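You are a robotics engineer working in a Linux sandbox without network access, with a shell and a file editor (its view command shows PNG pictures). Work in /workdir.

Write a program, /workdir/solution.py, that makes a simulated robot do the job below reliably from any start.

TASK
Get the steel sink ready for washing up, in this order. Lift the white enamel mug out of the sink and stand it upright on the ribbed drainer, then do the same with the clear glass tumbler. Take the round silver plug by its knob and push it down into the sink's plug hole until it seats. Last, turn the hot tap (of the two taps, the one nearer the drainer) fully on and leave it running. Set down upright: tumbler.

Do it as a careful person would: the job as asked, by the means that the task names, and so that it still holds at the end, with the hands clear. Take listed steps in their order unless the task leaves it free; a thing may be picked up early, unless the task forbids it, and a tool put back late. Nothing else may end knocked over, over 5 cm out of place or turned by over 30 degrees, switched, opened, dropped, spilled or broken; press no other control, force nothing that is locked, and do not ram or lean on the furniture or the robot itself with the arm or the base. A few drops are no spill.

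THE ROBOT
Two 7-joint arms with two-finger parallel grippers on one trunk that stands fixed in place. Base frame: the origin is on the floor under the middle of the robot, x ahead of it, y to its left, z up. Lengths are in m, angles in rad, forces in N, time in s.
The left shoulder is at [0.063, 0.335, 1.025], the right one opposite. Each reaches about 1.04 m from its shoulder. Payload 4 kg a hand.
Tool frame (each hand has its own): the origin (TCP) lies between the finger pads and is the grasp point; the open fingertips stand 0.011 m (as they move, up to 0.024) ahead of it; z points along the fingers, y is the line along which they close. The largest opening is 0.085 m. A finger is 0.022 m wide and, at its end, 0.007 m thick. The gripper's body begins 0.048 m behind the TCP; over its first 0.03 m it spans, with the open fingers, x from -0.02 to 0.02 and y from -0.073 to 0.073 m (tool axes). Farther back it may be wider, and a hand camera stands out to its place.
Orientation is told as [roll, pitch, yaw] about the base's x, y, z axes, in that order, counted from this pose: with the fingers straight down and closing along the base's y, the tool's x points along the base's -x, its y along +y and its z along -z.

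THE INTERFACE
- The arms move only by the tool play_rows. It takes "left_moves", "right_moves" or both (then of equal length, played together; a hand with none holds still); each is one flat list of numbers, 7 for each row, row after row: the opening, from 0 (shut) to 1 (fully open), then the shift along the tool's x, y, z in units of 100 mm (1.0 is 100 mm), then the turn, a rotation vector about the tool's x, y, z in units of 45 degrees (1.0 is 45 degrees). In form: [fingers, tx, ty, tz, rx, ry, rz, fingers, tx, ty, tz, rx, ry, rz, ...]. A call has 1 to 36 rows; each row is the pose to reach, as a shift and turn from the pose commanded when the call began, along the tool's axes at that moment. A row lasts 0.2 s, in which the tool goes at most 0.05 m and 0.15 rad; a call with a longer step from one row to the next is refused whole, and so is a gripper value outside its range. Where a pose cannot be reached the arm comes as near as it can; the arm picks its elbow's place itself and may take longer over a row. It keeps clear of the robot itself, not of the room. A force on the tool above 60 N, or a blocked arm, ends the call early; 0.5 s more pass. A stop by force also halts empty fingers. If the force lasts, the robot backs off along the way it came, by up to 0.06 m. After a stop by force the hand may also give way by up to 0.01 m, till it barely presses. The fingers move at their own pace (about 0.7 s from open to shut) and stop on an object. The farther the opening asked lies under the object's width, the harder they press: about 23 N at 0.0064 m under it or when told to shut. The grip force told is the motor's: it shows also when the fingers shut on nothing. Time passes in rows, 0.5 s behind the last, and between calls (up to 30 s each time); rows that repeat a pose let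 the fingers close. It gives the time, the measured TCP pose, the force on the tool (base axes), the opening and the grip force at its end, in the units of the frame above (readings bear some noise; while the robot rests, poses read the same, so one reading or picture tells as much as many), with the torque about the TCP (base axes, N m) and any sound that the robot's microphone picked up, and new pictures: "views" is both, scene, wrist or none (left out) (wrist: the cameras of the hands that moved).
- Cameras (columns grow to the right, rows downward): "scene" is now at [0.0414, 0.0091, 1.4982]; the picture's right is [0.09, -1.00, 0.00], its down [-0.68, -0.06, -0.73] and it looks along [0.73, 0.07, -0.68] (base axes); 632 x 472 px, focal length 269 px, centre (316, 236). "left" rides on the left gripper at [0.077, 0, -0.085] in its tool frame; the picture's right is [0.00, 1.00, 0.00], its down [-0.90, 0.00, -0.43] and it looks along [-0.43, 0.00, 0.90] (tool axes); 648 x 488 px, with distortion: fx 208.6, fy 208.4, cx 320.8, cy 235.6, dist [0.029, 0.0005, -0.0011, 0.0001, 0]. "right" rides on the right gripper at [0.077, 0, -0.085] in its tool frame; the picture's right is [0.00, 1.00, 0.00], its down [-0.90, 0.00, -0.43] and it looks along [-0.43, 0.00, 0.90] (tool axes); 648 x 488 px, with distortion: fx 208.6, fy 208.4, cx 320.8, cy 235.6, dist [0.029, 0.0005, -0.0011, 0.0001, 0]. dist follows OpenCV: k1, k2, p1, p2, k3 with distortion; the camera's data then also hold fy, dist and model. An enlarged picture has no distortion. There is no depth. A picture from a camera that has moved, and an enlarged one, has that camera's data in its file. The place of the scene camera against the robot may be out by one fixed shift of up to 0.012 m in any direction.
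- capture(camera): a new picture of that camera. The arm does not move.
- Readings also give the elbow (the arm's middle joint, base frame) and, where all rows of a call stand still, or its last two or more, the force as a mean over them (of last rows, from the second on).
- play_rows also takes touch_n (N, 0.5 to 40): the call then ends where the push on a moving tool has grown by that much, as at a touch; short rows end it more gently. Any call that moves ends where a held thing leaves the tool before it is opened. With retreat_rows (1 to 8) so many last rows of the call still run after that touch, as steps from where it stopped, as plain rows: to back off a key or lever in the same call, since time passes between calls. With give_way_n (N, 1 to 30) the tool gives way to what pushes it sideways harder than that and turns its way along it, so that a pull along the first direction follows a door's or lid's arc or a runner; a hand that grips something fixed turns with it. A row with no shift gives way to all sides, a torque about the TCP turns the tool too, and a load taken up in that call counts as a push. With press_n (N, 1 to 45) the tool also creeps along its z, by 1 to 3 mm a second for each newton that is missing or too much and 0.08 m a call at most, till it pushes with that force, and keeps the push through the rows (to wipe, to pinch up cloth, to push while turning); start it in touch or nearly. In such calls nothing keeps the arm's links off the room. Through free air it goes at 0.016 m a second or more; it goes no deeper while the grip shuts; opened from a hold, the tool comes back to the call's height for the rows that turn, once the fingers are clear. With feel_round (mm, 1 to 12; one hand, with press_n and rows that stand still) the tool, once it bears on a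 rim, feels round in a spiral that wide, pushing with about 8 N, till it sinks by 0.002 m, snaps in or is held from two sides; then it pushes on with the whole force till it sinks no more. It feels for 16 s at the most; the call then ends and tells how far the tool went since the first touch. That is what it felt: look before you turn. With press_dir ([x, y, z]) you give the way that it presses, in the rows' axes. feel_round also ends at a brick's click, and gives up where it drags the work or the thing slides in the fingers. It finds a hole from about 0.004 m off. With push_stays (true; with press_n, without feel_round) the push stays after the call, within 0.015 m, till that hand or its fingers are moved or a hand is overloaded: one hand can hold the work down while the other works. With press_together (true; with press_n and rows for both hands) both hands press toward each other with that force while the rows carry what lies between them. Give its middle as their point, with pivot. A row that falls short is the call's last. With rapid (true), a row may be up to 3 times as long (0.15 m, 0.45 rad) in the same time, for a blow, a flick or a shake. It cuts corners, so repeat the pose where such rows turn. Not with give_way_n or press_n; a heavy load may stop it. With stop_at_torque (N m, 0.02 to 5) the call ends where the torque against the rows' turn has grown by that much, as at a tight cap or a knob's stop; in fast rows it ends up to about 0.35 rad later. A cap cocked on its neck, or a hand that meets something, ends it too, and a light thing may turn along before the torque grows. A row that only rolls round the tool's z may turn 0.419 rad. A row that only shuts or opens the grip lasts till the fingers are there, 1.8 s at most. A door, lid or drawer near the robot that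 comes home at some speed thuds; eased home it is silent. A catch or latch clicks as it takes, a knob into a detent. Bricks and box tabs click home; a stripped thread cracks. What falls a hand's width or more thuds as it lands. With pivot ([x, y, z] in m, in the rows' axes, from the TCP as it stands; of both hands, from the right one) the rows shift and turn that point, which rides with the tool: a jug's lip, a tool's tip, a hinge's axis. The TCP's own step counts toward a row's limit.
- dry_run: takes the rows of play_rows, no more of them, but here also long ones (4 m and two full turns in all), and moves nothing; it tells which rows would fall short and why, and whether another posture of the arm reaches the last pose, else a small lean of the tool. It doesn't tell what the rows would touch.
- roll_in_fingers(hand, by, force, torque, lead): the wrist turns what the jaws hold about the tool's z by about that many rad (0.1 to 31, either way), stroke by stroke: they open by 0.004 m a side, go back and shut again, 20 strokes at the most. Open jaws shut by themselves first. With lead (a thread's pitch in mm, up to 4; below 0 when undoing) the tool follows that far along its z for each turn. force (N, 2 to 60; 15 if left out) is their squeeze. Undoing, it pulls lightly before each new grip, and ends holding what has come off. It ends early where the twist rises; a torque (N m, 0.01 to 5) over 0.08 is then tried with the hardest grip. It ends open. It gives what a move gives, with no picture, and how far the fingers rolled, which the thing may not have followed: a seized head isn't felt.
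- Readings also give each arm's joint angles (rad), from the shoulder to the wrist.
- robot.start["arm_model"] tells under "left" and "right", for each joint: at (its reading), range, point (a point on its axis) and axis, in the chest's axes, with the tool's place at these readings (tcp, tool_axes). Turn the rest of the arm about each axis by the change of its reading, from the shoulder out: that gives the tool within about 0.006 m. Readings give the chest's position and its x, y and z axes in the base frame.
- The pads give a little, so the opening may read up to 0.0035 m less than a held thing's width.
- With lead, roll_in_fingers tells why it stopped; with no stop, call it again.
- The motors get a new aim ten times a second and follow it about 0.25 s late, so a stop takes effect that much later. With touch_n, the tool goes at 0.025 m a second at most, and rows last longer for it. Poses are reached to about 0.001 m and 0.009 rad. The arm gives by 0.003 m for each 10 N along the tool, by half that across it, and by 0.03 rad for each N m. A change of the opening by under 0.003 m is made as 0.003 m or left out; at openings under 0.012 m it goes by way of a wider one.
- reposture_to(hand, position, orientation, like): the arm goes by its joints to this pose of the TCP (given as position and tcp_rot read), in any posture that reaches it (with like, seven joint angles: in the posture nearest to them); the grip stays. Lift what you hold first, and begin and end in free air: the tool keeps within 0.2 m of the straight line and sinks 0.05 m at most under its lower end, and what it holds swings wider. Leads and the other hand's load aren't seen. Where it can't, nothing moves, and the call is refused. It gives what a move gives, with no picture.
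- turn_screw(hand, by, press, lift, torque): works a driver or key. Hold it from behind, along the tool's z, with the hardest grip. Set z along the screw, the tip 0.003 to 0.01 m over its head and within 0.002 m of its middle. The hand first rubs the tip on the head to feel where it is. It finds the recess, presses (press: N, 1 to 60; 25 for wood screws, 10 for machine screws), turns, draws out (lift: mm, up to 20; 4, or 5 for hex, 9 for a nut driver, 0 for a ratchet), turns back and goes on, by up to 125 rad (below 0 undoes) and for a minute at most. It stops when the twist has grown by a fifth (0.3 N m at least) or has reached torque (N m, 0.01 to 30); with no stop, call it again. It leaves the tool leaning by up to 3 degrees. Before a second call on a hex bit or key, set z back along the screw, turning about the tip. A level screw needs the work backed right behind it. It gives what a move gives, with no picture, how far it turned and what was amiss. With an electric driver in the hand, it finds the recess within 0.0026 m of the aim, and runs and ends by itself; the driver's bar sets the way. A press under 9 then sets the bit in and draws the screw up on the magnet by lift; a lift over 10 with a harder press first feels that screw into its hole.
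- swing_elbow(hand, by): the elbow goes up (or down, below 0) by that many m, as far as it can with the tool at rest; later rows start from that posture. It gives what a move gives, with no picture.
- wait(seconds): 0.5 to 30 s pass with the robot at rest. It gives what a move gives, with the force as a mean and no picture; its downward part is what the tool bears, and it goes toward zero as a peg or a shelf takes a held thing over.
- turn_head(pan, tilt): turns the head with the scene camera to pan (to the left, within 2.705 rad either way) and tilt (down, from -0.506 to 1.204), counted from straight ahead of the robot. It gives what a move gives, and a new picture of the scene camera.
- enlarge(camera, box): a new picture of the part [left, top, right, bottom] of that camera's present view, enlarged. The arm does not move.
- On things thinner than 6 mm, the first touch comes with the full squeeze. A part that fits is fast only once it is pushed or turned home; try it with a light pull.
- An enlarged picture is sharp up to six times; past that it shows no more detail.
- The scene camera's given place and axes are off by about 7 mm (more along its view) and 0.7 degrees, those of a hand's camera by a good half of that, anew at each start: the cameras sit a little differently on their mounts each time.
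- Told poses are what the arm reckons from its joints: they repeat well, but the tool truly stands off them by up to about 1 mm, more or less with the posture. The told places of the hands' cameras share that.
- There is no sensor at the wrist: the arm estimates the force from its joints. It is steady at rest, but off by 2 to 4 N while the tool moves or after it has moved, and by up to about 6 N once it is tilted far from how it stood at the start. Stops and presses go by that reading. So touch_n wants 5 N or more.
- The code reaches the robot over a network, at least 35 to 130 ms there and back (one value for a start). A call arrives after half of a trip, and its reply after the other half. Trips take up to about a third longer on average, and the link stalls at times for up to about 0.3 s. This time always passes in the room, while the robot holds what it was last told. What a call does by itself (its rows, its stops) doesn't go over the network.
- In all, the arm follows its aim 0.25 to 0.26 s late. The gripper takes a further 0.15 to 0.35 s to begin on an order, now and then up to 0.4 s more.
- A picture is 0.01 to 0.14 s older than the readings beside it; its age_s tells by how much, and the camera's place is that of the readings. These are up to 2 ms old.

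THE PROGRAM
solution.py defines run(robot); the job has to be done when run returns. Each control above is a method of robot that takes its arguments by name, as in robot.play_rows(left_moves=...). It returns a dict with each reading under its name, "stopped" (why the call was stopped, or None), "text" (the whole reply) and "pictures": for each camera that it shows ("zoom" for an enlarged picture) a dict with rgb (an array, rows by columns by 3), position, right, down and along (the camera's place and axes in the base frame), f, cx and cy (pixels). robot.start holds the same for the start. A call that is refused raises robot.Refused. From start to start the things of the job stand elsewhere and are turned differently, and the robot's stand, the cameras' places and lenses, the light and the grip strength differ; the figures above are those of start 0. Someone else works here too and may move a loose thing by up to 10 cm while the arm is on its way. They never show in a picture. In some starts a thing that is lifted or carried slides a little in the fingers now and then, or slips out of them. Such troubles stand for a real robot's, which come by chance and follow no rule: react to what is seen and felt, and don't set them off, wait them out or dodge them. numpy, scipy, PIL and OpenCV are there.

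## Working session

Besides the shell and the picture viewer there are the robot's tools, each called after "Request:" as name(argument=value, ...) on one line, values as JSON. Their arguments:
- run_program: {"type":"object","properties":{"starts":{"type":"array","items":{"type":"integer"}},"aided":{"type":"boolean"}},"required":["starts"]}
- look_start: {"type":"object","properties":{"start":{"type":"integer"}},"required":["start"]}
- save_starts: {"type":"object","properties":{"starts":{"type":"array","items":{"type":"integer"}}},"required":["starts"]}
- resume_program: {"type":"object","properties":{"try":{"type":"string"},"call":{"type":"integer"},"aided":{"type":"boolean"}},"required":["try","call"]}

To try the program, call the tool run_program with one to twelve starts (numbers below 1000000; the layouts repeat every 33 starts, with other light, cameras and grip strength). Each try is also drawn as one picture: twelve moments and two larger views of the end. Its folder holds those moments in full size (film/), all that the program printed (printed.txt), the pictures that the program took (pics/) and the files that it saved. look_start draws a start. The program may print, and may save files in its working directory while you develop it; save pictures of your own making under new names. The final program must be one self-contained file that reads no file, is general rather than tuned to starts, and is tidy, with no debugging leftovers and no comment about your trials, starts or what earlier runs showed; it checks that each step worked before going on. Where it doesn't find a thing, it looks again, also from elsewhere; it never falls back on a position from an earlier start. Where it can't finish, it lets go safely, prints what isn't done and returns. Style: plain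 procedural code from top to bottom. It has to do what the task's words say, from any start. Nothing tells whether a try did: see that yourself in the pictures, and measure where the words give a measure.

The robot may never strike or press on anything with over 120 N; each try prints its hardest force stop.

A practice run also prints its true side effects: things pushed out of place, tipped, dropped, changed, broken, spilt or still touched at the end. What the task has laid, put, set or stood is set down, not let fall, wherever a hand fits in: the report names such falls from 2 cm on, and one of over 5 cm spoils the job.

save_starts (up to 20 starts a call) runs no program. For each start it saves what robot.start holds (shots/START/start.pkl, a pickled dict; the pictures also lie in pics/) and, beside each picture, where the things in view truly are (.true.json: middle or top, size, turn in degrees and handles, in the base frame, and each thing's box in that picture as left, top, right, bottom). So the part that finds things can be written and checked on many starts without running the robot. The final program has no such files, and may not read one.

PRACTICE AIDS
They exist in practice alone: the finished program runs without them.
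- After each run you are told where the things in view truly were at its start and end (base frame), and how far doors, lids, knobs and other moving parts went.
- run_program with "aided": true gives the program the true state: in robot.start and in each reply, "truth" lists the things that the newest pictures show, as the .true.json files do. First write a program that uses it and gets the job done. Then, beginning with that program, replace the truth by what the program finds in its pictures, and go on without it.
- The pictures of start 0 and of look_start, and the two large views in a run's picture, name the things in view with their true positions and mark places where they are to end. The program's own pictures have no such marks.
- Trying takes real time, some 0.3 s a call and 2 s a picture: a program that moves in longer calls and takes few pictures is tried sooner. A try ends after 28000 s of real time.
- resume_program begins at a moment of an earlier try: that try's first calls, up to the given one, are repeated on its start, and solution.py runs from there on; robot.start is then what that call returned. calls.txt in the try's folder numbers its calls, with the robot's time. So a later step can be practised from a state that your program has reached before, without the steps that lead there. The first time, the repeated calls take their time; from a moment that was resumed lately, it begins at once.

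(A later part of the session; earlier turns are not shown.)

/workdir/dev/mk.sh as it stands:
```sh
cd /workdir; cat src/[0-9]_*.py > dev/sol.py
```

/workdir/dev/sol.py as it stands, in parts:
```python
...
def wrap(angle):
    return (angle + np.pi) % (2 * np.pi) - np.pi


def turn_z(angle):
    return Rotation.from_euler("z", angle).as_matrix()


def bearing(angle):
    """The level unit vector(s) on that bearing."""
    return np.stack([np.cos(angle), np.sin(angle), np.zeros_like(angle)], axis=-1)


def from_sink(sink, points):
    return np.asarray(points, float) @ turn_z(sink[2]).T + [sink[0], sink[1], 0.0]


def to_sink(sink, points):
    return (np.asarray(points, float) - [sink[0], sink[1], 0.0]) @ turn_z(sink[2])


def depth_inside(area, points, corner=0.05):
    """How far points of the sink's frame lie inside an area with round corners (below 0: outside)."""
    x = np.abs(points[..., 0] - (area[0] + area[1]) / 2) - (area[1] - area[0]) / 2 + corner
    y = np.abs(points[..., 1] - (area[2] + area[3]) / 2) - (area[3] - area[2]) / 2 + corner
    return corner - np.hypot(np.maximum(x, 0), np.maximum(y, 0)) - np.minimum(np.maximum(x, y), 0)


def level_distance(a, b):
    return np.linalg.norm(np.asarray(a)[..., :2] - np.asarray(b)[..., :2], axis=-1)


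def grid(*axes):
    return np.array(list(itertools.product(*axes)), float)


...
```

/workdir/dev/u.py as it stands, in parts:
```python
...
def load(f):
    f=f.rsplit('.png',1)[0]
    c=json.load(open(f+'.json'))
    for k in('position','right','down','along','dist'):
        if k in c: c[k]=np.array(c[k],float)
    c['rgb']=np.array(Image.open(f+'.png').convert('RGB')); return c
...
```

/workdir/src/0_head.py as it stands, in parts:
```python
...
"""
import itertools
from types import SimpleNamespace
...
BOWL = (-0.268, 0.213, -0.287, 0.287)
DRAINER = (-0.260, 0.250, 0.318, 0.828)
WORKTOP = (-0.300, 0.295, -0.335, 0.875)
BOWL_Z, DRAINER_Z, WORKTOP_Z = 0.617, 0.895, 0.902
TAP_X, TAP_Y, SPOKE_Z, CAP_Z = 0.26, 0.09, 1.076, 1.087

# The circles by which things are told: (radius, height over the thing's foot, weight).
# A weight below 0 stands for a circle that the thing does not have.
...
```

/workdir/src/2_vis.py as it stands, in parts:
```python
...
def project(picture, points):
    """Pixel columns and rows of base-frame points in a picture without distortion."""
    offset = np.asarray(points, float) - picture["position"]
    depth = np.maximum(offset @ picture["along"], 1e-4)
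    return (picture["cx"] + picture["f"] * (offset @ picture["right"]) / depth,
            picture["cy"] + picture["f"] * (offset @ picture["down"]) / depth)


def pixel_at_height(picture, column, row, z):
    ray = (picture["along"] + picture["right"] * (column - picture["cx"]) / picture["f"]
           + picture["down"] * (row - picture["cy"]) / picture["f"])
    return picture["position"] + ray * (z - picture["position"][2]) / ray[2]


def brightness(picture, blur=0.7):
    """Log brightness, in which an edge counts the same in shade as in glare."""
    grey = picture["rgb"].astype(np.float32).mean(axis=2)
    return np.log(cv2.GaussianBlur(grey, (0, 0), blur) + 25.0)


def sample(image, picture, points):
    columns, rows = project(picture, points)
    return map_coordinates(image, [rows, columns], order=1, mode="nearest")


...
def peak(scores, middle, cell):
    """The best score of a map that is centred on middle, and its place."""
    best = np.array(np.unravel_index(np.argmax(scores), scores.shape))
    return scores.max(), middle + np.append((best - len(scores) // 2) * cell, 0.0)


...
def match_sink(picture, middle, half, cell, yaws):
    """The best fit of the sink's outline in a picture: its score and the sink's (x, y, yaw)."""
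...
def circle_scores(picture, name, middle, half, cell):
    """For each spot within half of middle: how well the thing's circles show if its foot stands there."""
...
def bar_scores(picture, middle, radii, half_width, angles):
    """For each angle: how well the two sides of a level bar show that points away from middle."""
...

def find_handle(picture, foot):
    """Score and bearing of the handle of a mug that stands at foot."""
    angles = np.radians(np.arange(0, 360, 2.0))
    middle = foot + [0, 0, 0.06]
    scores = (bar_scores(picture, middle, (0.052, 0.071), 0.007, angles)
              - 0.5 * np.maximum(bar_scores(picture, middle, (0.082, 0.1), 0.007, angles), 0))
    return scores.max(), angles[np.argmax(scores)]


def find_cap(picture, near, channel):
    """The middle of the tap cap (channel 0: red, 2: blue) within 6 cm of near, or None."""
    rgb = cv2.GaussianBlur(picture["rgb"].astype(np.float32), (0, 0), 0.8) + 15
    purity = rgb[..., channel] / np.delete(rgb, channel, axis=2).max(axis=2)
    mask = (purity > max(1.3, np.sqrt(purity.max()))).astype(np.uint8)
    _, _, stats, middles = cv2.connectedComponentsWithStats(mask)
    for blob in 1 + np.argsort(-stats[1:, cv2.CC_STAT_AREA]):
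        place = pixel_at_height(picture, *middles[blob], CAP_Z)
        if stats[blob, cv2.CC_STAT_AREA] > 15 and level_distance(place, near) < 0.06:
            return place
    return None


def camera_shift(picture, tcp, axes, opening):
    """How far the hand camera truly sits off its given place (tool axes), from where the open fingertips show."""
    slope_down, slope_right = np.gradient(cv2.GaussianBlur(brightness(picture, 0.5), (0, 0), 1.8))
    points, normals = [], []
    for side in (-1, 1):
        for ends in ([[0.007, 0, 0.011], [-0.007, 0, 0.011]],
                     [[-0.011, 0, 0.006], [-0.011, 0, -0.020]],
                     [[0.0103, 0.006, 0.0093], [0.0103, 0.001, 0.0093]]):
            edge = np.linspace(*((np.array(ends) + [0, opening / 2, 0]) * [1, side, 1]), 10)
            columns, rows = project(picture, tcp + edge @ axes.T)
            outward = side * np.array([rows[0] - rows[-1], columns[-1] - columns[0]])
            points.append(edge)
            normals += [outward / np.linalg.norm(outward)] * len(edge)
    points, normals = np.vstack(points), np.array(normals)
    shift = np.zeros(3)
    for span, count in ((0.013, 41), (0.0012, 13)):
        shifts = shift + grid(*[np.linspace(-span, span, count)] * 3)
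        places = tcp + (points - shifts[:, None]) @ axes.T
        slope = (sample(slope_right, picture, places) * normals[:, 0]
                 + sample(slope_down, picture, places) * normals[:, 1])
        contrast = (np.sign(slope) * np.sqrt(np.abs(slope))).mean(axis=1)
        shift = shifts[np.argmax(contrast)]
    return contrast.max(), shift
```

```bash
cd /workdir
python3 - <<'E'
s=open('src/0_head.py').read()
s=s.replace('1.076, 1.087','1.076, 1.085').replace('import itertools','import heapq\nimport itertools')
s=s.replace('''# The circles by''','''# The loose things: outer radius and height.
RADIUS = {"mug": 0.044, "tumbler": 0.040, "plug": 0.034}
HEIGHT = {"mug": 0.080, "tumbler": 0.092, "plug": 0.027}

# The circles by''')
s+='''# The robot.
SIDE = {"left": 1, "right": -1}
UPPER_ARM, FOREARM, WRIST_TO_TCP = 0.421, 0.314, 0.31
LONGEST_STRETCH = 0.722
FULL_OPENING, PINCH_OPENING = 0.085, 0.044
FINGERS_DOWN = np.diag([1.0, -1.0, -1.0])

'''
open('src/0_head.py','w').write(s)
s=open('src/2_vis.py').read()
i=s.index('def find_handle'); j=s.index('def find_cap')
s=s[:i]+'''def handle_scores(picture, foot, angles):
    """For each bearing: how well a short, light bar shows beside a mug that stands at foot."""
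    middle = foot + [0, 0, 0.06]
    spine = middle + np.linspace(0.052, 0.07, 6)[:, None] * bearing(angles[:, None])
    light = sample(brightness(picture), picture, spine).mean(axis=1)
    return (bar_scores(picture, middle, (0.052, 0.071), 0.007, angles)
            - 0.5 * np.maximum(bar_scores(picture, middle, (0.082, 0.1), 0.007, angles), 0)
            - np.clip(np.median(light) - light - 0.5, 0, 0.6))


'''+s[j:]
open('src/2_vis.py','w').write(s)
E
cat >> src/1_geo.py <<'E'

def tool_axes(poses):
    """The tool's x, y and z axes, as columns, at one pose or many."""
    return Rotation.from_euler("ZYX", np.asarray(poses)[..., 3:] * [1, -1, 1]).as_matrix() @ FINGERS_DOWN


def pose_of(position, axes, near_yaw):
    yaw, pitch, roll = Rotation.from_matrix(axes @ FINGERS_DOWN).as_euler("ZYX")
    return np.array([*position, near_yaw + wrap(yaw - near_yaw), -pitch, roll])


def shifted(poses, by):
    return poses + np.append(by, np.zeros(3))


def raised(poses, by):
    return shifted(poses, [0, 0, by])

E
cat > src/3_plan.py <<'E'

# ---------------------------------------------------------------- reach and room

def shoulder(hand):
    return np.array([0.063, 0.335 * SIDE[hand], 1.025])


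def arm_bearing(hand, points):
    offset = np.asarray(points)[..., :3] - shoulder(hand)
    return np.arctan2(offset[..., 1], offset[..., 0])


def make_poses(hand, points, yaws, leans, in_tool):
    """Poses that bring the tool-frame point in_tool to the given points, with the wrist least twisted."""
    poses = np.zeros((len(yaws), 6))
    poses[:, 3], poses[:, 4] = yaws, leans
    poses[:, :3] = points - tool_axes(poses) @ in_tool
    ahead = arm_bearing(hand, poses)
    poses[:, 3] = ahead + wrap(yaws - ahead)
    return poses


def posture(hand, poses):
    """Wrists, elbows (taken to be up), how far the arm is stretched, and which of the poses it can reach."""
    pointing = tool_axes(poses)[:, :, 2]
    wrist = poses[:, :3] - WRIST_TO_TCP * pointing
    stretch = np.linalg.norm(wrist - shoulder(hand), axis=1)
    out = (wrist - shoulder(hand)) / stretch[:, None]
    up = [0, 0, 1] - out * out[:, 2:]
    up /= np.linalg.norm(up, axis=1, keepdims=True)
    along = np.minimum((stretch ** 2 + UPPER_ARM ** 2 - FOREARM ** 2) / (2 * stretch), UPPER_ARM)[:, None]
    elbow = shoulder(hand) + along * out + np.sqrt(UPPER_ARM ** 2 - along ** 2) * up
    bend = np.arccos(np.clip(np.sum((wrist - elbow) * pointing, axis=1) / FOREARM, -1, 1))
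    twist = np.abs(poses[:, 3] - arm_bearing(hand, wrist))
    return wrist, elbow, stretch, (stretch > 0.3) & (stretch < LONGEST_STRETCH) & (bend < 1.97) & (twist < 2.5)


def hand_balls(opening):
    """Balls (x, y, z, radius) in the tool's frame that cover fingers, gripper, cameras and wrist."""
    balls = [(0, 0, -0.075, 0.028), (0.083, 0, -0.098, 0.028)]
    balls += [(0, 0, z, 0.047) for z in np.arange(-0.115, -0.34, -0.035)]
    balls += [(0.058, y, -0.15, 0.024) for y in (-0.033, 0, 0.033)]
    for side in (-1, 1):
        balls += [(0, side * (opening / 2 + 0.003), 0.010, 0.012), (0, side * (opening / 2 + 0.006), -0.012, 0.013),
                  (0, side * (opening / 2 + 0.014), -0.035, 0.018), (0, side * (0.03 + 0.3 * opening), -0.062, 0.02)]
    return np.array(balls)


def room_around(job, points, skip):
    """Distance from base-frame points to the sink, the wall, the taps and the loose things but skip."""
    local = to_sink(job.sink, points)
    x, y, z = np.moveaxis(local, -1, 0)
    inside = depth_inside(BOWL, local)
    top = np.where(depth_inside(DRAINER, local) > 0.01, DRAINER_Z, WORKTOP_Z)
    gaps = [np.where(z > top, np.hypot(np.maximum(inside, 0), z - top), np.minimum(inside, z - BOWL_Z)),
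            WORKTOP[1] + 0.01 - x,
            np.hypot(np.hypot(x - TAP_X, np.abs(y) - TAP_Y), np.maximum(z - SPOKE_Z + 0.01, 0)) - 0.04,
            np.hypot(np.hypot(x - np.clip(x, 0.115, TAP_X), np.abs(y) - TAP_Y), z - np.clip(z, 1.0, 1.03)) - 0.02]
    for name, thing in job.things.items():
        if name != skip:
            posts = [(thing.foot, RADIUS[name])]
            if name == "mug":
                posts.append((thing.foot, 0.076) if thing.handle is None
                             else (thing.foot + 0.058 * bearing(thing.handle), 0.018))
            for foot, radius in posts:
                beside, over = level_distance(points, foot) - radius, z - foot[2] - HEIGHT[name]
                gaps.append(np.where(over > 0, np.hypot(np.maximum(beside, 0), over), beside))
    return np.min(gaps, axis=0)


def clearance(job, hand, poses, balls, skip=None):
    """The least room around the balls and the forearm at each pose; -1 where it is out of reach."""
    wrist, elbow, _, reached = posture(hand, poses)
    result = np.full(len(poses), -1.0)
    if reached.any():
        poses, wrist, elbow = poses[reached], wrist[reached], elbow[reached]
        middles = poses[:, None, :3] + np.einsum("nij,mj->nmi", tool_axes(poses), balls[:, :3])
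        points = np.concatenate([middles, np.linspace(wrist, elbow, 8, axis=1)], axis=1)
        result[reached] = (room_around(job, points, skip) - np.append(balls[:, 3], [0.047] * 8)).min(axis=1)
    return result


def strain(job, hand, poses, balls, skip=None, least=0.006):
    """A cost for each pose that grows with tight room, a stretched arm and a twisted wrist."""
    room = clearance(job, hand, poses, balls, skip)
    stretch = posture(hand, poses)[2]
    cost = (25 * np.maximum(0.035 - room, 0) + 8 * np.maximum(stretch - 0.695, 0)
            + 0.06 * np.abs(poses[:, 3] - arm_bearing(hand, poses)))
    return np.where(room > least, cost, np.inf)


def find_route(job, start, goal, balls, skip):
    """Poses to go through from start to goal that keep hand and load clear, or None."""
    hubs = from_sink(job.sink, grid((-0.16, -0.04), (-0.12, 0.0, 0.14, 0.34), (0.85, 1.03, 1.1, 1.16)))
    nodes = [start, goal]
    for end in (start, goal):
        nodes += [raised(end, z - end[2]) for z in (0.83, 0.9, 1.03, 1.1, 1.16) if z > end[2]]
        nodes += [np.append(hub, end[3:]) for hub in hubs]
    nodes = np.array(nodes)
    room = clearance(job, job.hand, nodes, balls, skip)

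    def length(a, b):
        return np.linalg.norm((nodes[a] - nodes[b]) * [1, 1, 1, 0.15, 0.25, 0.25])

    for margin in (0.03, 0.012):
        queue, done = [(0.0, 0.0, [0])], set()
        while queue:
            _, gone, path = heapq.heappop(queue)
            here = path[-1]
            if here in done:
                continue
            if len(path) > 1:
                leg = np.linspace(nodes[path[-2]], nodes[here], int(length(path[-2], here) / 0.01) + 2)
                needed = max(min(margin, room[path[-2]], room[here]) - 0.004, -0.5)
                if clearance(job, job.hand, leg[1:], balls, skip).min() < needed:
                    continue
            if here == 1:
                return list(nodes[path[1:]])
            done.add(here)
            for node in range(1, len(nodes)):
                if node not in done and (node == 1 or room[node] > margin):
                    cost = gone + length(here, node) + 0.03
                    heapq.heappush(queue, (cost + length(node, 1), cost, path + [node]))
    return None


def foot_in_tool(name, side, lean):
    """Where a thing's foot is in the tool's frame: the plug is pinched by its knob, a vessel by its wall."""
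    up = np.array([np.sin(lean), 0, -np.cos(lean)])
    if name == "plug":
        return np.array([-0.004 * lean, 0, 0.013 + 0.003 * lean]) - 0.022 * up
    return np.array([0, side * (RADIUS[name] - 0.003), 0]) - (HEIGHT[name] - 0.02) * up


def end_strain(job, hand, poses, name):
    """The strain of coming straight down on a thing, or with it, at each pose."""
    balls = hand_balls(PINCH_OPENING)
    return np.maximum(strain(job, hand, poses, balls[balls[:, 2] < -0.02], name),
                      strain(job, hand, raised(poses, 0.08), balls, name))


def plan_carry(job, name, foot, spots, spot_costs, steepest=0.6):
    """The easiest way to take a thing that stands at foot and stand it on one of the spots, or None."""
    yaws = np.radians(np.arange(0, 360, 10.0))
    spot_of, turn_of = grid(range(len(spots)), range(0, len(yaws), 2)).astype(int).T
    handle = job.things[name].handle if foot is job.things[name].foot else None
    sides = (0,) if name == "plug" else (-1, 1)
    best = None
    for lean, hand, side in itertools.product(np.arange(0, steepest + 0.01, 0.075), SIDE, sides):
        held = foot_in_tool(name, side, lean)
        takes = make_poses(hand, foot, yaws, lean, held)
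        take_costs = end_strain(job, hand, takes, name) + 1.2 * lean + 0.05 * (hand != job.hand)
        if handle is not None:
            apart = np.abs(wrap(yaws + side * np.pi / 2 - handle))
            take_costs += np.where(apart < 0.8, np.inf, 0.4 * np.maximum(1.3 - apart, 0))
        if take_costs.min() >= (best.cost if best else np.inf):
            continue
        puts = make_poses(hand, spots[spot_of], yaws[turn_of], lean, held)
        put_costs = end_strain(job, hand, puts, name) + spot_costs[spot_of]
        take = takes[np.argmin(take_costs)]
        put_costs += 0.03 * np.abs(puts[:, 3] - take[3])
        cost = take_costs.min() + put_costs.min()
        if cost < (best.cost if best else np.inf):
            choice = np.argmin(put_costs)
            best = SimpleNamespace(cost=cost, hand=hand, held=held, take=take, put=puts[choice],
                                   spot=spots[spot_of[choice]])
    return best


def plan_view(job, target, eye, half):
    """The hand and pose whose camera comes nearest to eye and sees half around target past the fingers."""
    options = grid(np.linspace(-0.16, 0.12, 8), np.linspace(-0.12, 0.12, 7),
                   np.radians(np.arange(-90, 91, 30)), np.arange(0, 0.8, 0.15))
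    eyes = eye + np.pad(options[:, :2], ((0, 0), (0, 1))) @ turn_z(job.sink[2]).T
    choices = []
    for hand in SIDE:
        poses = make_poses(hand, eyes, options[:, 2] + job.sink[2], options[:, 3], job.mounts[hand]["position"])
        sight = np.einsum("nji,nj->ni", tool_axes(poses), target - eyes)
        toward_fingers = np.arctan2(half - sight[:, 0], sight[:, 2])
        costs = (strain(job, hand, poses, hand_balls(FULL_OPENING), least=0.025) + 4 * level_distance(eyes, eye)
                 + 3 * np.maximum(toward_fingers - 0.58, 0) + 0.1 * options[:, 3] + 0.35 * (hand != job.hand))
        choices.append((costs.min(), hand, poses[np.argmin(costs)]))
    cost, hand, pose = min(choices, key=lambda choice: choice[0])
    if np.isinf(cost):
        raise RuntimeError("no hand can get a view of the place")
    return hand, pose

E
cat > src/4_move.py <<'E'

# ---------------------------------------------------------------- moving

def reading(job, what):
    return np.array(job.readings[f"{job.hand}_{what}"])


def present_pose(job):
    """The working hand's pose; its yaw is counted on through the twist of the last joint."""
    model = job.robot.start["arm_model"][job.hand]
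    sense = -np.sign(np.dot(model["axis"][6], model["tool_axes"][2]))
    position = reading(job, "position")
    axes = Rotation.from_euler("xyz", reading(job, "tcp_rot")).as_matrix() @ np.diag([-1.0, 1.0, -1.0])
    return pose_of(position, axes, arm_bearing(job.hand, position) + sense * reading(job, "joint angles")[6])


def play(job, poses, **options):
    """Play one row for each pose with the working hand. Returns why the call was stopped, or None."""
    start = present_pose(job)
    axes = tool_axes(start)
    poses = np.array(poses)
    shifts = (poses[:, :3] - start[:3]) @ axes / 0.1
    turns = Rotation.from_matrix(axes.T @ tool_axes(poses)).as_rotvec() / (np.pi / 4)
    fingers = np.full((len(poses), 1), job.opening[job.hand] / FULL_OPENING)
    options[f"{job.hand}_moves"] = np.hstack([fingers, shifts, turns]).ravel().tolist()
    job.readings = job.robot.play_rows(**options)
    return job.readings["stopped"]


def move(job, goal, step=0.04):
    """Go straight to a pose, starting and stopping softly, at no more than step a row."""
    while True:
        start = present_pose(job)
        rows = max(np.linalg.norm(goal[:3] - start[:3]) / step, np.abs(goal[3:] - start[3:]).sum() / (3.4 * step))
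        part = min(1.0, 33 / max(rows, 1e-6))
        count = int(np.ceil(rows * part)) + 2
        speeds = np.minimum(np.minimum(np.arange(count), np.arange(count)[::-1]) + 1, 3)
        stopped = play(job, start + np.outer(part * np.cumsum(speeds) / speeds.sum(), goal - start))
        if stopped:
            raise RuntimeError(stopped)
        if part == 1.0:
            break
    if np.linalg.norm(reading(job, "position") - goal[:3]) > 0.015:
        raise RuntimeError("the hand fell short of its pose")


def feel_toward(job, goal, force, step=0.004):
    """Go slowly toward a pose until the hand meets that force. Returns whether it did."""
    start = present_pose(job)
    count = int(np.clip(np.linalg.norm(goal[:3] - start[:3]) / step + 1, 2, 36))
    return play(job, np.linspace(start, goal, count + 1)[1:], touch_n=force) is not None


def set_fingers(job, opening):
    job.opening[job.hand] = opening
    play(job, [present_pose(job)])


def travel(job, goal, skip=None):
    """Go to a pose by a clear route, with whatever the hand holds."""
    balls = hand_balls(max(job.opening[job.hand], float(reading(job, "grip_width"))))
    if job.load:
        balls, skip = np.vstack([balls, job.load.balls]), job.load.name
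    route = find_route(job, present_pose(job), goal, balls, skip)
    if route is None:
        raise RuntimeError("there is no clear way for the hand")
    for pose in route:
        move(job, pose, 0.025 if job.load else 0.04)


def rest_pose(hand):
    return np.array([0.15, 0.68 * SIDE[hand], 1.22, 1.3 * SIDE[hand], 0.2, 0])


def ready_pose(hand):
    return np.array([0.42, 0.42 * SIDE[hand], 1.2, 0.25 * SIDE[hand], 0.1, 0])


def clear_the_view(job):
    """Swing both hands out to the sides, turning their cameras outward."""
    for hand in SIDE:
        job.hand = hand
        start, ready = present_pose(job), ready_pose(hand)
        ready[3] += (start[3] - arm_bearing(hand, start)) / 2
        ready[4] = 0
        move(job, ready)
        move(job, rest_pose(hand))
    job.hand = None


def put_hand_away(job):
    if job.hand:
        travel(job, ready_pose(job.hand))
        move(job, rest_pose(job.hand))
        job.hand = None


def use_hand(job, hand):
    """Make that hand the working one; the other rests out of the way."""
    if hand != job.hand:
        put_hand_away(job)
        job.hand = hand
        move(job, ready_pose(hand))
    if hand not in job.camera_shifts:
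        true_up_camera(job)

E
cat > src/5_look.py <<'E'

# ---------------------------------------------------------------- looking

def camera_mount(start, hand):
    """A hand camera's data with its place and axes told in the tool's frame."""
    picture = start["pictures"][hand]
    axes = Rotation.from_euler("xyz", start[f"{hand}_tcp_rot"]).as_matrix() @ np.diag([-1.0, 1.0, -1.0])
    mount = {**picture, **{key: picture[key] @ axes for key in ("right", "down", "along")}}
    mount["position"] = (picture["position"] - start[f"{hand}_position"]) @ axes
    return mount


def enlarge_at(job, camera, view, target, zoom):
    """An enlarged picture about the target, which is given in the same frame as the camera's view."""
    size = np.array(view["rgb"].shape[1::-1])
    half = size / zoom / 2
    middle = np.clip(project(view, target), half, size - half)
    box = np.round([*(middle - half), *(middle + half)]).astype(int).tolist()
    return job.robot.enlarge(camera=camera, box=box)["pictures"]["zoom"]


def hand_picture(job, target, half):
    """A picture by the working hand's camera that takes in half around the target."""
    pose, mount = present_pose(job), job.mounts[job.hand]
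    in_tool = (target - pose[:3]) @ tool_axes(pose)
    depth = (in_tool - mount["position"]) @ mount["along"]
    zoom = np.clip(len(mount["rgb"]) / 2 / mount["f"] * depth / half, 1.1, 6)
    picture = enlarge_at(job, job.hand, mount, in_tool, zoom)
    shift = tool_axes(pose) @ job.camera_shifts.get(job.hand, np.zeros(3))
    return {**picture, "position": picture["position"] + shift}


def true_up_camera(job):
    """Measure how the working hand's camera sits on its mount, with the fingers against the bright drainer."""
    job.opening[job.hand] = FULL_OPENING
    pictures = []
    for x, y in ((-0.14, 0.45), (-0.115, 0.48), (-0.085, 0.44), (-0.06, 0.46)):
        place = from_sink(job.sink, [x, y, 1.06])
        travel(job, np.array([*place, arm_bearing(job.hand, place), 0.8, 0]))
        pose = present_pose(job)
        pictures.append(enlarge_at(job, job.hand, job.mounts[job.hand], np.zeros(3), 2.8))
        if len(pictures) > 1:
            blend = {**pictures[-1], "rgb": np.mean([picture["rgb"] for picture in pictures], axis=0)}
            contrast, shift = camera_shift(blend, pose[:3], tool_axes(pose), float(reading(job, "grip_width")))
            if contrast > 0.33:
                job.camera_shifts[job.hand] = shift
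                return
    job.camera_shifts[job.hand] = np.zeros(3)


def look_from(job, eye, target, half):
    """Bring a hand camera as near to eye as it can come, and take a picture of the target."""
    hand, pose = plan_view(job, target, eye, half)
    use_hand(job, hand)
    travel(job, pose)
    if job.opening[hand] != FULL_OPENING:
        set_fingers(job, FULL_OPENING)
    return hand_picture(job, target, half)


def find_sink(job):
    """Find the sink with the head camera, then place it more exactly with a hand camera."""
    first_pan = job.robot.start["head pan, tilt"][0]
    for pan in (first_pan, first_pan - 0.4, first_pan + 0.4, 0.0, -0.9, 0.9):
        job.readings = job.robot.turn_head(pan=pan, tilt=0.75)
        picture = job.readings["pictures"]["scene"]
        ahead = 0.7 * bearing(pan) + [0, 0, WORKTOP_Z]
        score, sink = match_sink(picture, ahead, 1.1, 0.008, pan + np.radians(np.arange(-80, 81, 2)))
        tap = from_sink(sink, [TAP_X, TAP_Y, CAP_Z])
        if score > 0.5 and find_cap(enlarge_at(job, "scene", picture, tap, 5), tap, 0.15) is not None:
            job.sink = sink
            break
    else:
        raise RuntimeError("the sink is nowhere in sight")
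    middle = from_sink(job.sink, [-0.02, 0.27, WORKTOP_Z])
    picture = look_from(job, from_sink(job.sink, [-0.15, 0.27, 1.3]), middle, 0.4)
    score, sink = match_sink(picture, middle, 0.75, 0.003, job.sink[2] + np.radians(np.arange(-4, 4.1, 0.25)))
    if score > 0.4 and level_distance(sink, job.sink) < 0.07:
        job.sink = sink


def locate(picture, name, near, half):
    """The best score within half of near, and the foot of the thing that would give it."""
    score, foot = peak(circle_scores(picture, name, near, half, 0.0012), near, 0.0012)
    return score, peak(circle_scores(picture, name, foot, 0.003, 0.0005), foot, 0.0005)[1]


def inspect(job, name, near):
    """Look straight down at a place. If the thing stands upright there, note where and return True."""
    top = near + [0, 0, HEIGHT[name]]
    picture = look_from(job, top + [0, 0, 0.25], top, 0.09)
    score, foot = locate(picture, name, near, 0.03)
    if score < 0.6 or (name != "plug" and name != vessel_kind(picture, foot)):
        return False
    handle = None
    if name == "mug":
        angles = np.radians(np.arange(0, 360, 2.0))
        handle = angles[np.argmax(handle_scores(picture, foot, angles))]
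    job.things[name] = SimpleNamespace(foot=foot, handle=handle)
    return True


def survey(job, area, names):
    """Look over the bowl or the drainer, from more places if need be, and note which of the things stand there."""
    floor = BOWL_Z if area is BOWL else DRAINER_Z
    local = np.array([(area[0] + area[1]) / 2, (area[2] + area[3]) / 2, floor])
    middle, cell = from_sink(job.sink, local), 0.0012
    for name in names:
        job.things.pop(name, None)
    maps = {name: [] for name in names}
    for eyes in (((0.0, 0.08), (-0.04, -0.08)), ((-0.12, 0.0),)):
        for x, y in eyes:
            eye = from_sink(job.sink, [local[0] + x, local[1] + y, 1.16 if area is BOWL else 1.24])
            picture = look_from(job, eye, middle + [0, 0, 0.04], 0.28)
            for name in names:
                maps[name].append(circle_scores(picture, name, middle, 0.26, cell))
        for name in names:
            scores = np.sort(maps[name], axis=0)[-2:].mean(axis=0)
            for _ in range(3):
                score, foot = peak(scores, middle, cell)
                if name in job.things or score < 0.5:
                    break
                cv2.circle(scores, cv2.minMaxLoc(scores)[3], int(0.035 / cell), 0, -1)
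                if all(np.linalg.norm(foot - other.foot) > 0.05 for other in job.things.values()):
                    inspect(job, name, foot)
        if all(name in job.things for name in names):
            return


def find(job, name):
    """Make sure where a thing is now: first where it was last seen, then anywhere on the sink."""
    areas = (DRAINER, BOWL) if name == "plug" else (BOWL, DRAINER)
    if name in job.things:
        if inspect(job, name, job.things[name].foot):
            return
        areas = (DRAINER, BOWL) if on_drainer(job, name, -0.05) else (BOWL, DRAINER)
    for area in areas:
        survey(job, area, [name])
        if name in job.things:
            return
    raise RuntimeError(f"the {name} is not to be seen standing anywhere")


def on_drainer(job, name, margin):
    foot = job.things[name].foot
    return foot[2] > BOWL_Z + 0.1 and depth_inside(DRAINER, to_sink(job.sink, foot)) > margin

E
python3 - <<'E'
s=open('/workdir/src/2_vis.py').read()
i=s.index('def find_cap'); j=s.index('def camera_shift')
s=s[:i]+'''def vessel_kind(picture, foot):
    """Which of the two vessels stands at foot, by the size of its rim."""
    return max(("mug", "tumbler"), key=lambda name: circle_scores(picture, name, foot, 0.02, 0.0012).max())


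def find_cap(picture, near, within):
    """The middle of the hot tap's red cap if it shows that close to near, else None."""
    rgb = cv2.GaussianBlur(picture["rgb"].astype(np.float32), (0, 0), 0.8) + 15
    redness = rgb[..., 0] / rgb[..., 1:].max(axis=2)
    mask = (redness > max(1.3, np.sqrt(redness.max()))).astype(np.uint8)
    _, _, stats, middles = cv2.connectedComponentsWithStats(mask)
    for blob in 1 + np.argsort(-stats[1:, cv2.CC_STAT_AREA]):
        place = pixel_at_height(picture, *middles[blob], CAP_Z)
        if stats[blob, cv2.CC_STAT_AREA] > 15 and level_distance(place, near) < within:
            return place
    return None


def spoke_bearing(picture, hub):
    """The bearing, within a quarter turn, of the four spokes of a tap head."""
    angles = np.radians(np.arange(0, 360, 0.5))
    scores = bar_scores(picture, hub, (0.017, 0.03), 0.0045, angles).reshape(4, -1).mean(axis=0)
    return angles[np.argmax(scores)]


'''+s[j:]
open('/workdir/src/2_vis.py','w').write(s)
E
cat > src/6_task.py <<'E'

# ---------------------------------------------------------------- taking and setting down

def holding(job):
    """Whether the fingers are stopped by something as wide as what they should hold."""
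    low, high = (0.009, 0.026) if job.load.name == "plug" else (0.0012, 0.02)
    return low < reading(job, "grip_width") < high


def take(job, name, plan):
    """Come down on a thing in steps, checking at each that it is still there, then pinch and lift it."""
    thing, pose = job.things[name], plan.take
    use_hand(job, plan.hand)
    job.opening[job.hand] = PINCH_OPENING
    travel(job, raised(pose, 0.08), name)
    for height, next_height in ((0.08, 0.03), (0.03, 0)) if name == "plug" else ((0.08, 0.055), (0.055, 0)):
        picture = hand_picture(job, thing.foot + [0, 0, HEIGHT[name]], 0.075)
        score, foot = locate(picture, name, thing.foot, 0.02)
        if score < 0.45 or level_distance(foot, thing.foot) > 0.008:
            raise RuntimeError(f"the {name} is no longer where it was")
        pose, thing.foot = shifted(pose, foot - thing.foot), foot
        if next_height:
            move(job, raised(pose, next_height), 0.02)
    if feel_toward(job, pose, 7, 0.005) and reading(job, "position")[2] > pose[2] + 0.005:
        raise RuntimeError(f"the fingers met something on their way down to the {name}")
    set_fingers(job, 0)
    job.load = SimpleNamespace(name=name, foot=plan.held, balls=load_balls(name, thing, pose))
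    if not holding(job):
        job.load = None
        raise RuntimeError(f"the fingers missed the {name}")
    move(job, raised(pose, 0.04), 0.01)
    check_load(job)


def load_balls(name, thing, pose):
    """Balls in the tool's frame that cover a thing as it is taken at that pose."""
    middle = thing.foot + [0, 0, HEIGHT[name] / 2]
    balls = [(middle, np.hypot(RADIUS[name], HEIGHT[name] / 2) - 0.005)]
    if thing.handle is not None:
        balls.append((middle + 0.055 * bearing(thing.handle), 0.025))
    return np.array([[*((point - pose[:3]) @ tool_axes(pose)), radius] for point, radius in balls])


def check_load(job):
    pose = present_pose(job)
    foot = pose[:3] + tool_axes(pose) @ job.load.foot
    picture = hand_picture(job, foot + [0, 0, HEIGHT[job.load.name]], 0.07)
    if not holding(job):
        raise RuntimeError(f"the {job.load.name} slipped out of the fingers")
    locate(picture, job.load.name, foot, 0.015)


def lower_onto(job, pose):
    """Lower the load until it bears on what is under it, which it should at about that pose."""
    last = np.inf
    for _ in range(6):
        touched = feel_toward(job, raised(pose, -0.015), 6, 0.003)
        height = reading(job, "position")[2]
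        if not holding(job):
            raise RuntimeError(f"the {job.load.name} slipped out of the fingers")
        if not touched or height < pose[2] + 0.006 or height > last - 0.0015:
            return
        last = height


def let_go(job):
    """Open the fingers and draw the hand straight up off what it has set down."""
    pose = present_pose(job)
    set_fingers(job, PINCH_OPENING - 0.006)
    note_load_left(job)
    feel_toward(job, raised(pose, 0.03), 20, 0.005)
    move(job, raised(pose, 0.08), 0.02)


def note_load_left(job):
    """Note the load as standing under the place where the hand last had it."""
    pose = present_pose(job)
    foot = pose[:3] + tool_axes(pose) @ job.load.foot
    foot[2] = BOWL_Z if depth_inside(BOWL, to_sink(job.sink, foot)) > 0 else DRAINER_Z
    job.things[job.load.name] = SimpleNamespace(foot=foot, handle=None)
    job.load = None


def carry(job, name, plan, push=0):
    """Take a thing, stand it on the plan's spot, push it down with that force, and let go."""
    take(job, name, plan)
    travel(job, raised(plan.put, 0.05))
    check_load(job)
    move(job, raised(plan.put, 0.02), 0.01)
    lower_onto(job, plan.put)
    if push:
        pose = present_pose(job)
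        play(job, [pose] * 10, press_n=push, press_dir=(-tool_axes(pose)[2]).tolist())
    let_go(job)


def free_spots(job, name, xs, ys, z):
    """Those spots of a grid on the sink that leave room to the other things, and a cost for being near them."""
    spots = from_sink(job.sink, grid(xs, ys, [z]))
    gaps = np.ones(len(spots))
    for other, thing in job.things.items():
        if other != name:
            gaps = np.minimum(gaps, np.linalg.norm(spots - thing.foot, axis=1))
    return spots[gaps > 0.135], 6 * np.maximum(0.19 - gaps[gaps > 0.135], 0)


def bring(job, name, spots, costs, steepest, push=0):
    """Carry a thing to one of the spots and return True; or, where no one arm does that well,
    only to a place from which the rest is easy, and return False."""
    foot = job.things[name].foot
    direct = plan_carry(job, name, foot, spots, costs, steepest)
    if direct is None or direct.cost > 1.3:
        stops = np.vstack([free_spots(job, name, (-0.13, -0.05), (-0.13, -0.04, 0.06, 0.15), BOWL_Z)[0],
                           free_spots(job, name, (-0.19, -0.1), (0.39, 0.47), DRAINER_Z)[0]])
        onward = [plan_carry(job, name, stop, spots, costs, steepest) for stop in stops]
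        staged = plan_carry(job, name, foot, stops, np.array([plan.cost if plan else np.inf for plan in onward]))
        if staged and (direct is None or staged.cost < direct.cost):
            carry(job, name, staged)
            return False
    if direct is None:
        raise RuntimeError(f"no hand can take the {name} from where it is")
    carry(job, name, direct, push)
    return True


def back_off(job):
    """After a mishap: set down whatever is still held, open the fingers and get the hand clear."""
    if job.load and holding(job):
        pose = present_pose(job)
        spots = np.vstack([free_spots(job, job.load.name, (-0.13, -0.03), (-0.14, 0.0, 0.14), BOWL_Z)[0],
                           free_spots(job, job.load.name, (-0.18, -0.08), (0.4, 0.5, 0.6), DRAINER_Z)[0]])
        puts = np.array([np.append(spot - tool_axes(pose) @ job.load.foot, pose[3:]) for spot in spots])
        put = puts[np.argmin(end_strain(job, job.hand, puts, job.load.name) + level_distance(puts, pose))]
        travel(job, raised(put, 0.04))
        lower_onto(job, put)
        let_go(job)
    elif job.hand:
        if job.load:
            note_load_left(job)
        set_fingers(job, max(job.opening[job.hand], PINCH_OPENING))
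        pose = present_pose(job)
        if clearance(job, job.hand, pose[None], hand_balls(PINCH_OPENING))[0] < 0.02:
            feel_toward(job, raised(pose, 0.06), 20, 0.005)


# ---------------------------------------------------------------- the steps of the job

def stand_on_drainer(job, name):
    """One go at a vessel. Returns whether it is then seen standing on the drainer."""
    find(job, name)
    if not on_drainer(job, name, 0.05):
        spots, costs = free_spots(job, name, np.arange(-0.17, 0.12, 0.04), np.arange(0.41, 0.74, 0.04), DRAINER_Z)
        costs += 2 * np.maximum(0.13 - depth_inside(DRAINER, to_sink(job.sink, spots)), 0)
        if name == "mug":
            # The corner that both arms reach is kept for the tumbler.
            costs += 3 * np.maximum(0.17 - level_distance(to_sink(job.sink, spots), [-0.17, 0.41]), 0)
        bring(job, name, spots, costs, 0.6)
        find(job, name)
    return on_drainer(job, name, 0.05)


def find_plug_hole(job):
    near = from_sink(job.sink, [0, 0, BOWL_Z])
    for offset in ([0, 0, 0.25], [-0.06, 0.05, 0.28], [-0.06, -0.05, 0.33]):
        score, hole = locate(look_from(job, near + offset, near, 0.08), "plug hole", near, 0.04)
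        if score > 0.7:
            return hole
    raise RuntimeError("the plug hole is not to be seen")


def seat_plug(job):
    """One go at the plug. Returns whether it was pushed down and is then seen in the middle of the hole."""
    if job.hole is None:
        job.hole = find_plug_hole(job)
    find(job, "plug")
    if not bring(job, "plug", job.hole[None], np.zeros(1), 0.3, push=40):
        return False
    find(job, "plug")
    return np.linalg.norm(job.things["plug"].foot - job.hole) < 0.005


def look_at_tap(job, facing):
    """Look at the hot tap from the front: the middle of its spokes and their bearing."""
    near = from_sink(job.sink, [TAP_X, TAP_Y, SPOKE_Z])
    for offset in ([-0.09, 0, 0.04], [-0.13, 0, 0.07], [-0.12, 0.03, 0.09]):
        travel(job, np.append(near + turn_z(job.sink[2]) @ offset, facing))
        picture = hand_picture(job, near, 0.06)
        hub = find_cap(picture, near, 0.05)
        if hub is not None:
            hub[2] = SPOKE_Z
            return hub, spoke_bearing(picture, hub)
    raise RuntimeError("the hot tap is not to be seen")


def open_hot_tap(job):
    """One go at the tap: the shut fingertips push its front spoke anticlockwise up to the stop.
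    Returns whether the stop was felt and the head is seen to have made its quarter turn."""
    facing = np.array([job.sink[2], 1.15, 0])
    at_tap = np.append(from_sink(job.sink, [TAP_X, TAP_Y, SPOKE_Z]), facing)
    use_hand(job, min(SIDE, key=lambda hand: posture(hand, at_tap[None])[2][0]))
    job.opening[job.hand] = 0
    hub, spokes = look_at_tap(job, facing)
    if job.tap_shut is None:
        job.tap_shut = job.sink[2] + np.pi + wrap(4 * (spokes - job.sink[2])) / 4
    ahead, left = bearing(job.sink[2]), bearing(job.sink[2] + np.pi / 2)

    def turned(spokes):
        return (spokes - job.tap_shut + 0.04) % (np.pi / 2) - 0.04

    def behind_spoke(angle, radius=0.027, gap=0.004):
        spoke = job.tap_shut + angle
        corner = hub + radius * bearing(spoke) - gap * bearing(spoke + np.pi / 2)
        return np.append(corner + 0.007 * left - 0.024 * tool_axes(at_tap)[:, 2], facing)

    first = turned(spokes)
    entry = behind_spoke(first, 0.022, 0.011)
    move(job, shifted(entry, -0.04 * ahead), 0.02)
    feel_toward(job, entry, 8)
    arc = [behind_spoke(angle) for angle in np.arange(first, max(1.15, first + 0.01), 0.07)]
    play(job, arc)
    at_stop = feel_toward(job, shifted(present_pose(job), 0.03 * ahead), 14, 0.002)
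    move(job, shifted(present_pose(job), -0.06 * ahead), 0.015)
    _, spokes = look_at_tap(job, facing)
    return at_stop and turned(spokes) > 1.35


def look_round(job):
    """Find the sink and the things on it."""
    if job.sink is None:
        clear_the_view(job)
        find_sink(job)
    survey(job, DRAINER, ["plug"])
    survey(job, BOWL, ["mug", "tumbler"])
    return True


def keep_trying(job, step, *arguments):
    """Repeat a step until it is seen to have worked, backing off after each mishap."""
    troubles = (RuntimeError, job.robot.Refused)
    for _ in range(8):
        try:
            if job.load is None and step(job, *arguments):
                return True
        except troubles as trouble:
            print(f"Trying again: {trouble}.")
        try:
            back_off(job)
        except troubles as trouble:
            print(f"Could not back off: {trouble}.")
    return False


def run(robot):
    job = SimpleNamespace(robot=robot, readings=robot.start, hand=None, load=None,
                          opening=dict.fromkeys(SIDE, FULL_OPENING),
                          mounts={hand: camera_mount(robot.start, hand) for hand in SIDE}, camera_shifts={},
                          sink=None, hole=None, tap_shut=None, things={})
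    steps = [("find the sink", look_round),
             ("stand the mug on the drainer", stand_on_drainer, "mug"),
             ("stand the tumbler on the drainer", stand_on_drainer, "tumbler"),
             ("seat the plug", seat_plug),
             ("turn the hot tap fully on", open_hot_tap)]
    for number, (title, *step) in enumerate(steps):
        if not keep_trying(job, *step):
            print("Not done:", "; ".join(left[0] for left in steps[number:]))
            break
        print("Done:", title)
    keep_trying(job, lambda job: put_hand_away(job) is None)
E
cat > dev/dbg.py <<'E'


# ======== debug
import pickle, traceback
np.set_printoptions(precision=4,suppress=True,linewidth=200)
_L=[]; _T={}; _J=[None]
def _fmt(v):
    if isinstance(v,SimpleNamespace): return 'job' if hasattr(v,'robot') else '{'+' '.join(f'{k}={_fmt(x)}' for k,x in vars(v).items() if k!='balls')+'}'
    if isinstance(v,dict): return 'pic#%s'%v.get('n')
    if isinstance(v,np.ndarray): return str(v) if v.size<9 else f'arr{v.shape}'
    if isinstance(v,(float,np.floating)): return '%.4g'%v
    if isinstance(v,(tuple,list)): return '('+', '.join(_fmt(x) for x in v[:4])+')'
    return str(v)
def _wrap(n,extra=None):
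    f=globals()[n]
    def g(*a,**k):
        if a and hasattr(a[0],'robot'): _J[0]=a[0]
        r=f(*a,**k)
        print('  %.0f'%_J[0].readings['clock'] if _J[0] else '',n,' '.join(_fmt(x) for x in a if not hasattr(x,'robot')),'->',_fmt(r),extra(a,r) if extra else '')
        return r
    globals()[n]=g
_N={'mug':'enamel mug','plug hole':'catering sink plug hole'}
def _true(name):
    t=_T.get(_N.get(name,name))
    if not t: return None,None
    if 'top' in t: return np.array(t['top']),t
    c=np.array(t['centre'],float); c[2]-=HEIGHT[name]/2
    if name=='mug': c-=0.016*bearing(np.radians(t['yaw']))
    return c,t
def _loc(a,r):
    c,t=_true(a[1]); return '' if c is None else 'ERR %s tilt %s yaw %s'%(np.round(1000*(r[1]-c),1),t.get('tilt'),t.get('yaw'))
def _st(a,r):
    j=a[0]; return 'at %s F %s w %s el %s'%(present_pose(j),reading(j,'ft_force'),reading(j,'grip_width'),reading(j,'elbow')[2])
class _R:
    def __init__(s,r): s.r=r; s.start=r.start; s.Refused=r.Refused; s.n=0
    def __getattr__(s,n):
        def f(**k):
            r=getattr(s.r,n)(**k); s.n+=1
            if r.get('truth') and r.get('pictures'): _T.update({t['name']:t for t in r['truth']})
            odd=[l for l in r['text'].split('\n') if l and not l.startswith(('left','right','chest','head','clock'))]
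            if odd and n!='enlarge': print('  ! call',s.n,[o[:130] for o in odd])
            if 'press_n' in k: h=_J[0].hand; print('  press',r[h+'_position'],r[h+'_ft_force'],r[h+'_grip_width'])
            if n=='enlarge':
                p=r['pictures']['zoom']; p['n']=s.n; j=_J[0]
                _L.append({**p,'rgb':cv2.imencode('.png',p['rgb'])[1],'truth':dict(_T),'cam':k['camera'],'pose':present_pose(j) if j and j.hand else None,'shift':j.camera_shifts.get(j.hand) if j else None,'load':dict(vars(j.load)) if j and j.load else None,'sink':j.sink if j else None,'by':[x.name for x in traceback.extract_stack() if x.name not in('g','f')][-4:]})
            return r
        return f
_wrap('locate',_loc); _wrap('clear_the_view')
for _n in ('plan_carry','camera_shift','match_sink','vessel_kind'): _wrap(_n)
_wrap('inspect',lambda a,r:_fmt(a[0].things.get(a[1])))
_wrap('look_at_tap',lambda a,r:str({k:v for k,v in _T.get('hot tap head',{}).items() if k in('centre','now')}))
for _n in ('feel_toward','set_fingers'): _wrap(_n,_st)
_run=run
def run(robot):
    try: _run(_R(robot))
    finally: pickle.dump(_L,open('log.pkl','wb'))
E
cat > dev/build.sh <<'E'
cd /workdir; sh dev/mk.sh; cp dev/sol.py solution.py; if [ "$1" = dbg ]; then cat dev/dbg.py >> solution.py; fi; python3 -c "import solution"
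E
sh dev/build.sh dbg; df -h /workdir | tail -1
```

```text
/dev/vda        252G  1.9G   80G   3% /
```

Request:
run_program(starts=[0], aided=true)

```text
start 0: the program ran to its end; ended at 433 s after 244 calls; force stops 0; side effects: none; picture: runs/013_start0/film.png
truly, at the start (base frame, m): enamel mug middle [0.789, -0.281, 0.657], turned -101.0 degrees; catering sink drainer top [0.725, 0.345, 0.895], turned -90.0 degrees; tumbler middle [0.586, -0.375, 0.663], turned -20.0 degrees; plug middle [0.668, 0.269, 0.908], turned -82.0 degrees; catering sink plug hole top [0.73, -0.228, 0.617], turned -90.0 degrees; hot tap head middle [0.99, -0.138, 1.073], turned to 0.0 degrees (shut 0.0, open 85.0)
truly, at the end (base frame, m): enamel mug middle [0.524, 0.335, 0.935], turned -91.0 degrees; catering sink drainer top [0.725, 0.345, 0.895], turned -90.0 degrees; tumbler middle [0.586, -0.375, 0.663], turned -20.0 degrees; plug middle [0.668, 0.269, 0.908], turned -82.0 degrees; catering sink plug hole top [0.73, -0.228, 0.617], turned -90.0 degrees; hot tap head middle [0.99, -0.138, 1.073], turned to 0.0 degrees (shut 0.0, open 85.0)
truly, parts that move: hot tap head turns from 0 (shut) to 85 (open) degrees: 0 at the start, 0 to 0 on the way, 0 at the end; cold tap head turns from 0 (shut) to 85 (open) degrees: 0 at the start, 0 to 0 on the way, 0 at the end
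288 vessel_kind pic#163 [ 0.5869 -0.3788  0.617 ] -> mug 
  288 inspect tumbler [ 0.5898 -0.3761  0.617 ] -> False None
Trying again: the tumbler is not to be seen standing anywhere.
  306 set_fingers 0.085 -> None at [ 0.4852  0.3541  1.1542 -0.0066  0.003  -0.009 ] F [ 0.8  0.  -0.5] w 0.0853 el 1.421
  324 locate pic#182 tumbler [ 0.5886 -0.3773  0.617 ] 0.03 -> (0.8318, [ 0.5869 -0.3788  0.617 ]) ERR [ 0.9 -3.8  0. ] tilt 0 yaw -20.0
  324 vessel_kind pic#182 [ 0.5869 -0.3788  0.617 ] -> mug 
  324 inspect tumbler [ 0.5886 -0.3773  0.617 ] -> False None
  329 locate pic#186 tumbler [ 0.5886 -0.3761  0.617 ] 0.03 -> (0.838, [ 0.5879 -0.3788  0.617 ]) ERR [ 1.9 -3.8  0. ] tilt 0 yaw -20.0
  329 vessel_kind pic#186 [ 0.5879 -0.3788  0.617 ] -> mug 
  329 inspect tumbler [ 0.5886 -0.3761  0.617 ] -> False None
Trying again: the tumbler is not to be seen standing anywhere.
  346 set_fingers 0.085 -> None at [ 0.4856  0.3553  1.155  -0.0106 -0.002  -0.001 ] F [ 0.3 -0.6  0.3] w 0.0853 el 1.4181
  364 locate pic#205 tumbler [ 0.5886 -0.3773  0.617 ] 0.03 -> (0.8392, [ 0.5899 -0.3778  0.617 ]) ERR [ 3.9 -2.8  0. ] tilt 0 yaw -20.0
  364 vessel_kind pic#205 [ 0.5899 -0.3778  0.617 ] -> mug 
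  364 inspect tumbler [ 0.5886 -0.3773  0.617 ] -> False None
  369 locate pic#209 tumbler [ 0.5886 -0.3761  0.617 ] 0.03 -> (0.8343, [ 0.5894 -0.3778  0.617 ]) ERR [ 3.4 -2.8  0. ] tilt 0 yaw -20.0
  369 vessel_kind pic#209 [ 0.5894 -0.3778  0.617 ] -> mug 
  369 inspect tumbler [ 0.5886 -0.3761  0.617 ] -> False None
Trying again: the tumbler is not to be seen standing anywhere.
  387 set_fingers 0.085 -> None at [ 0.4844  0.3547  1.1549 -0.0056 -0.002  -0.001 ] F [ 1.  -0.1 -0.3] w 0.0853 el 1.414
  405 locate pic#228 tumbler [ 0.5886 -0.3773  0.617 ] 0.03 -> (0.8321, [ 0.5869 -0.3788  0.617 ]) ERR [ 0.9 -3.8  0. ] tilt 0 yaw -20.0
  405 vessel_kind pic#228 [ 0.5869 -0.3788  0.617 ] -> mug 
  405 inspect tumbler [ 0.5886 -0.3773  0.617 ] -> False None
  411 locate pic#232 tumbler [ 0.5898 -0.3761  0.617 ] 0.03 -> (0.8503, [ 0.5874 -0.3788  0.617 ]) ERR [ 1.4 -3.8  0. ] tilt 0 yaw -20.0
  411 vessel_kind pic#232 [ 0.5874 -0.3788  0.617 ] -> mug 
  411 inspect tumbler [ 0.5898 -0.3761  0.617 ] -> False None
Trying again: the tumbler is not to be seen standing anywhere.
  428 set_fingers 0.085 -> None at [ 0.4847  0.3549  1.1544 -0.0036  0.004  -0.005 ] F [ 0.4 -0.6 -0.3] w 0.0853 el 1.4109
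Not done: stand the tumbler on the drainer; seat the plug; turn the hot tap fully on
```

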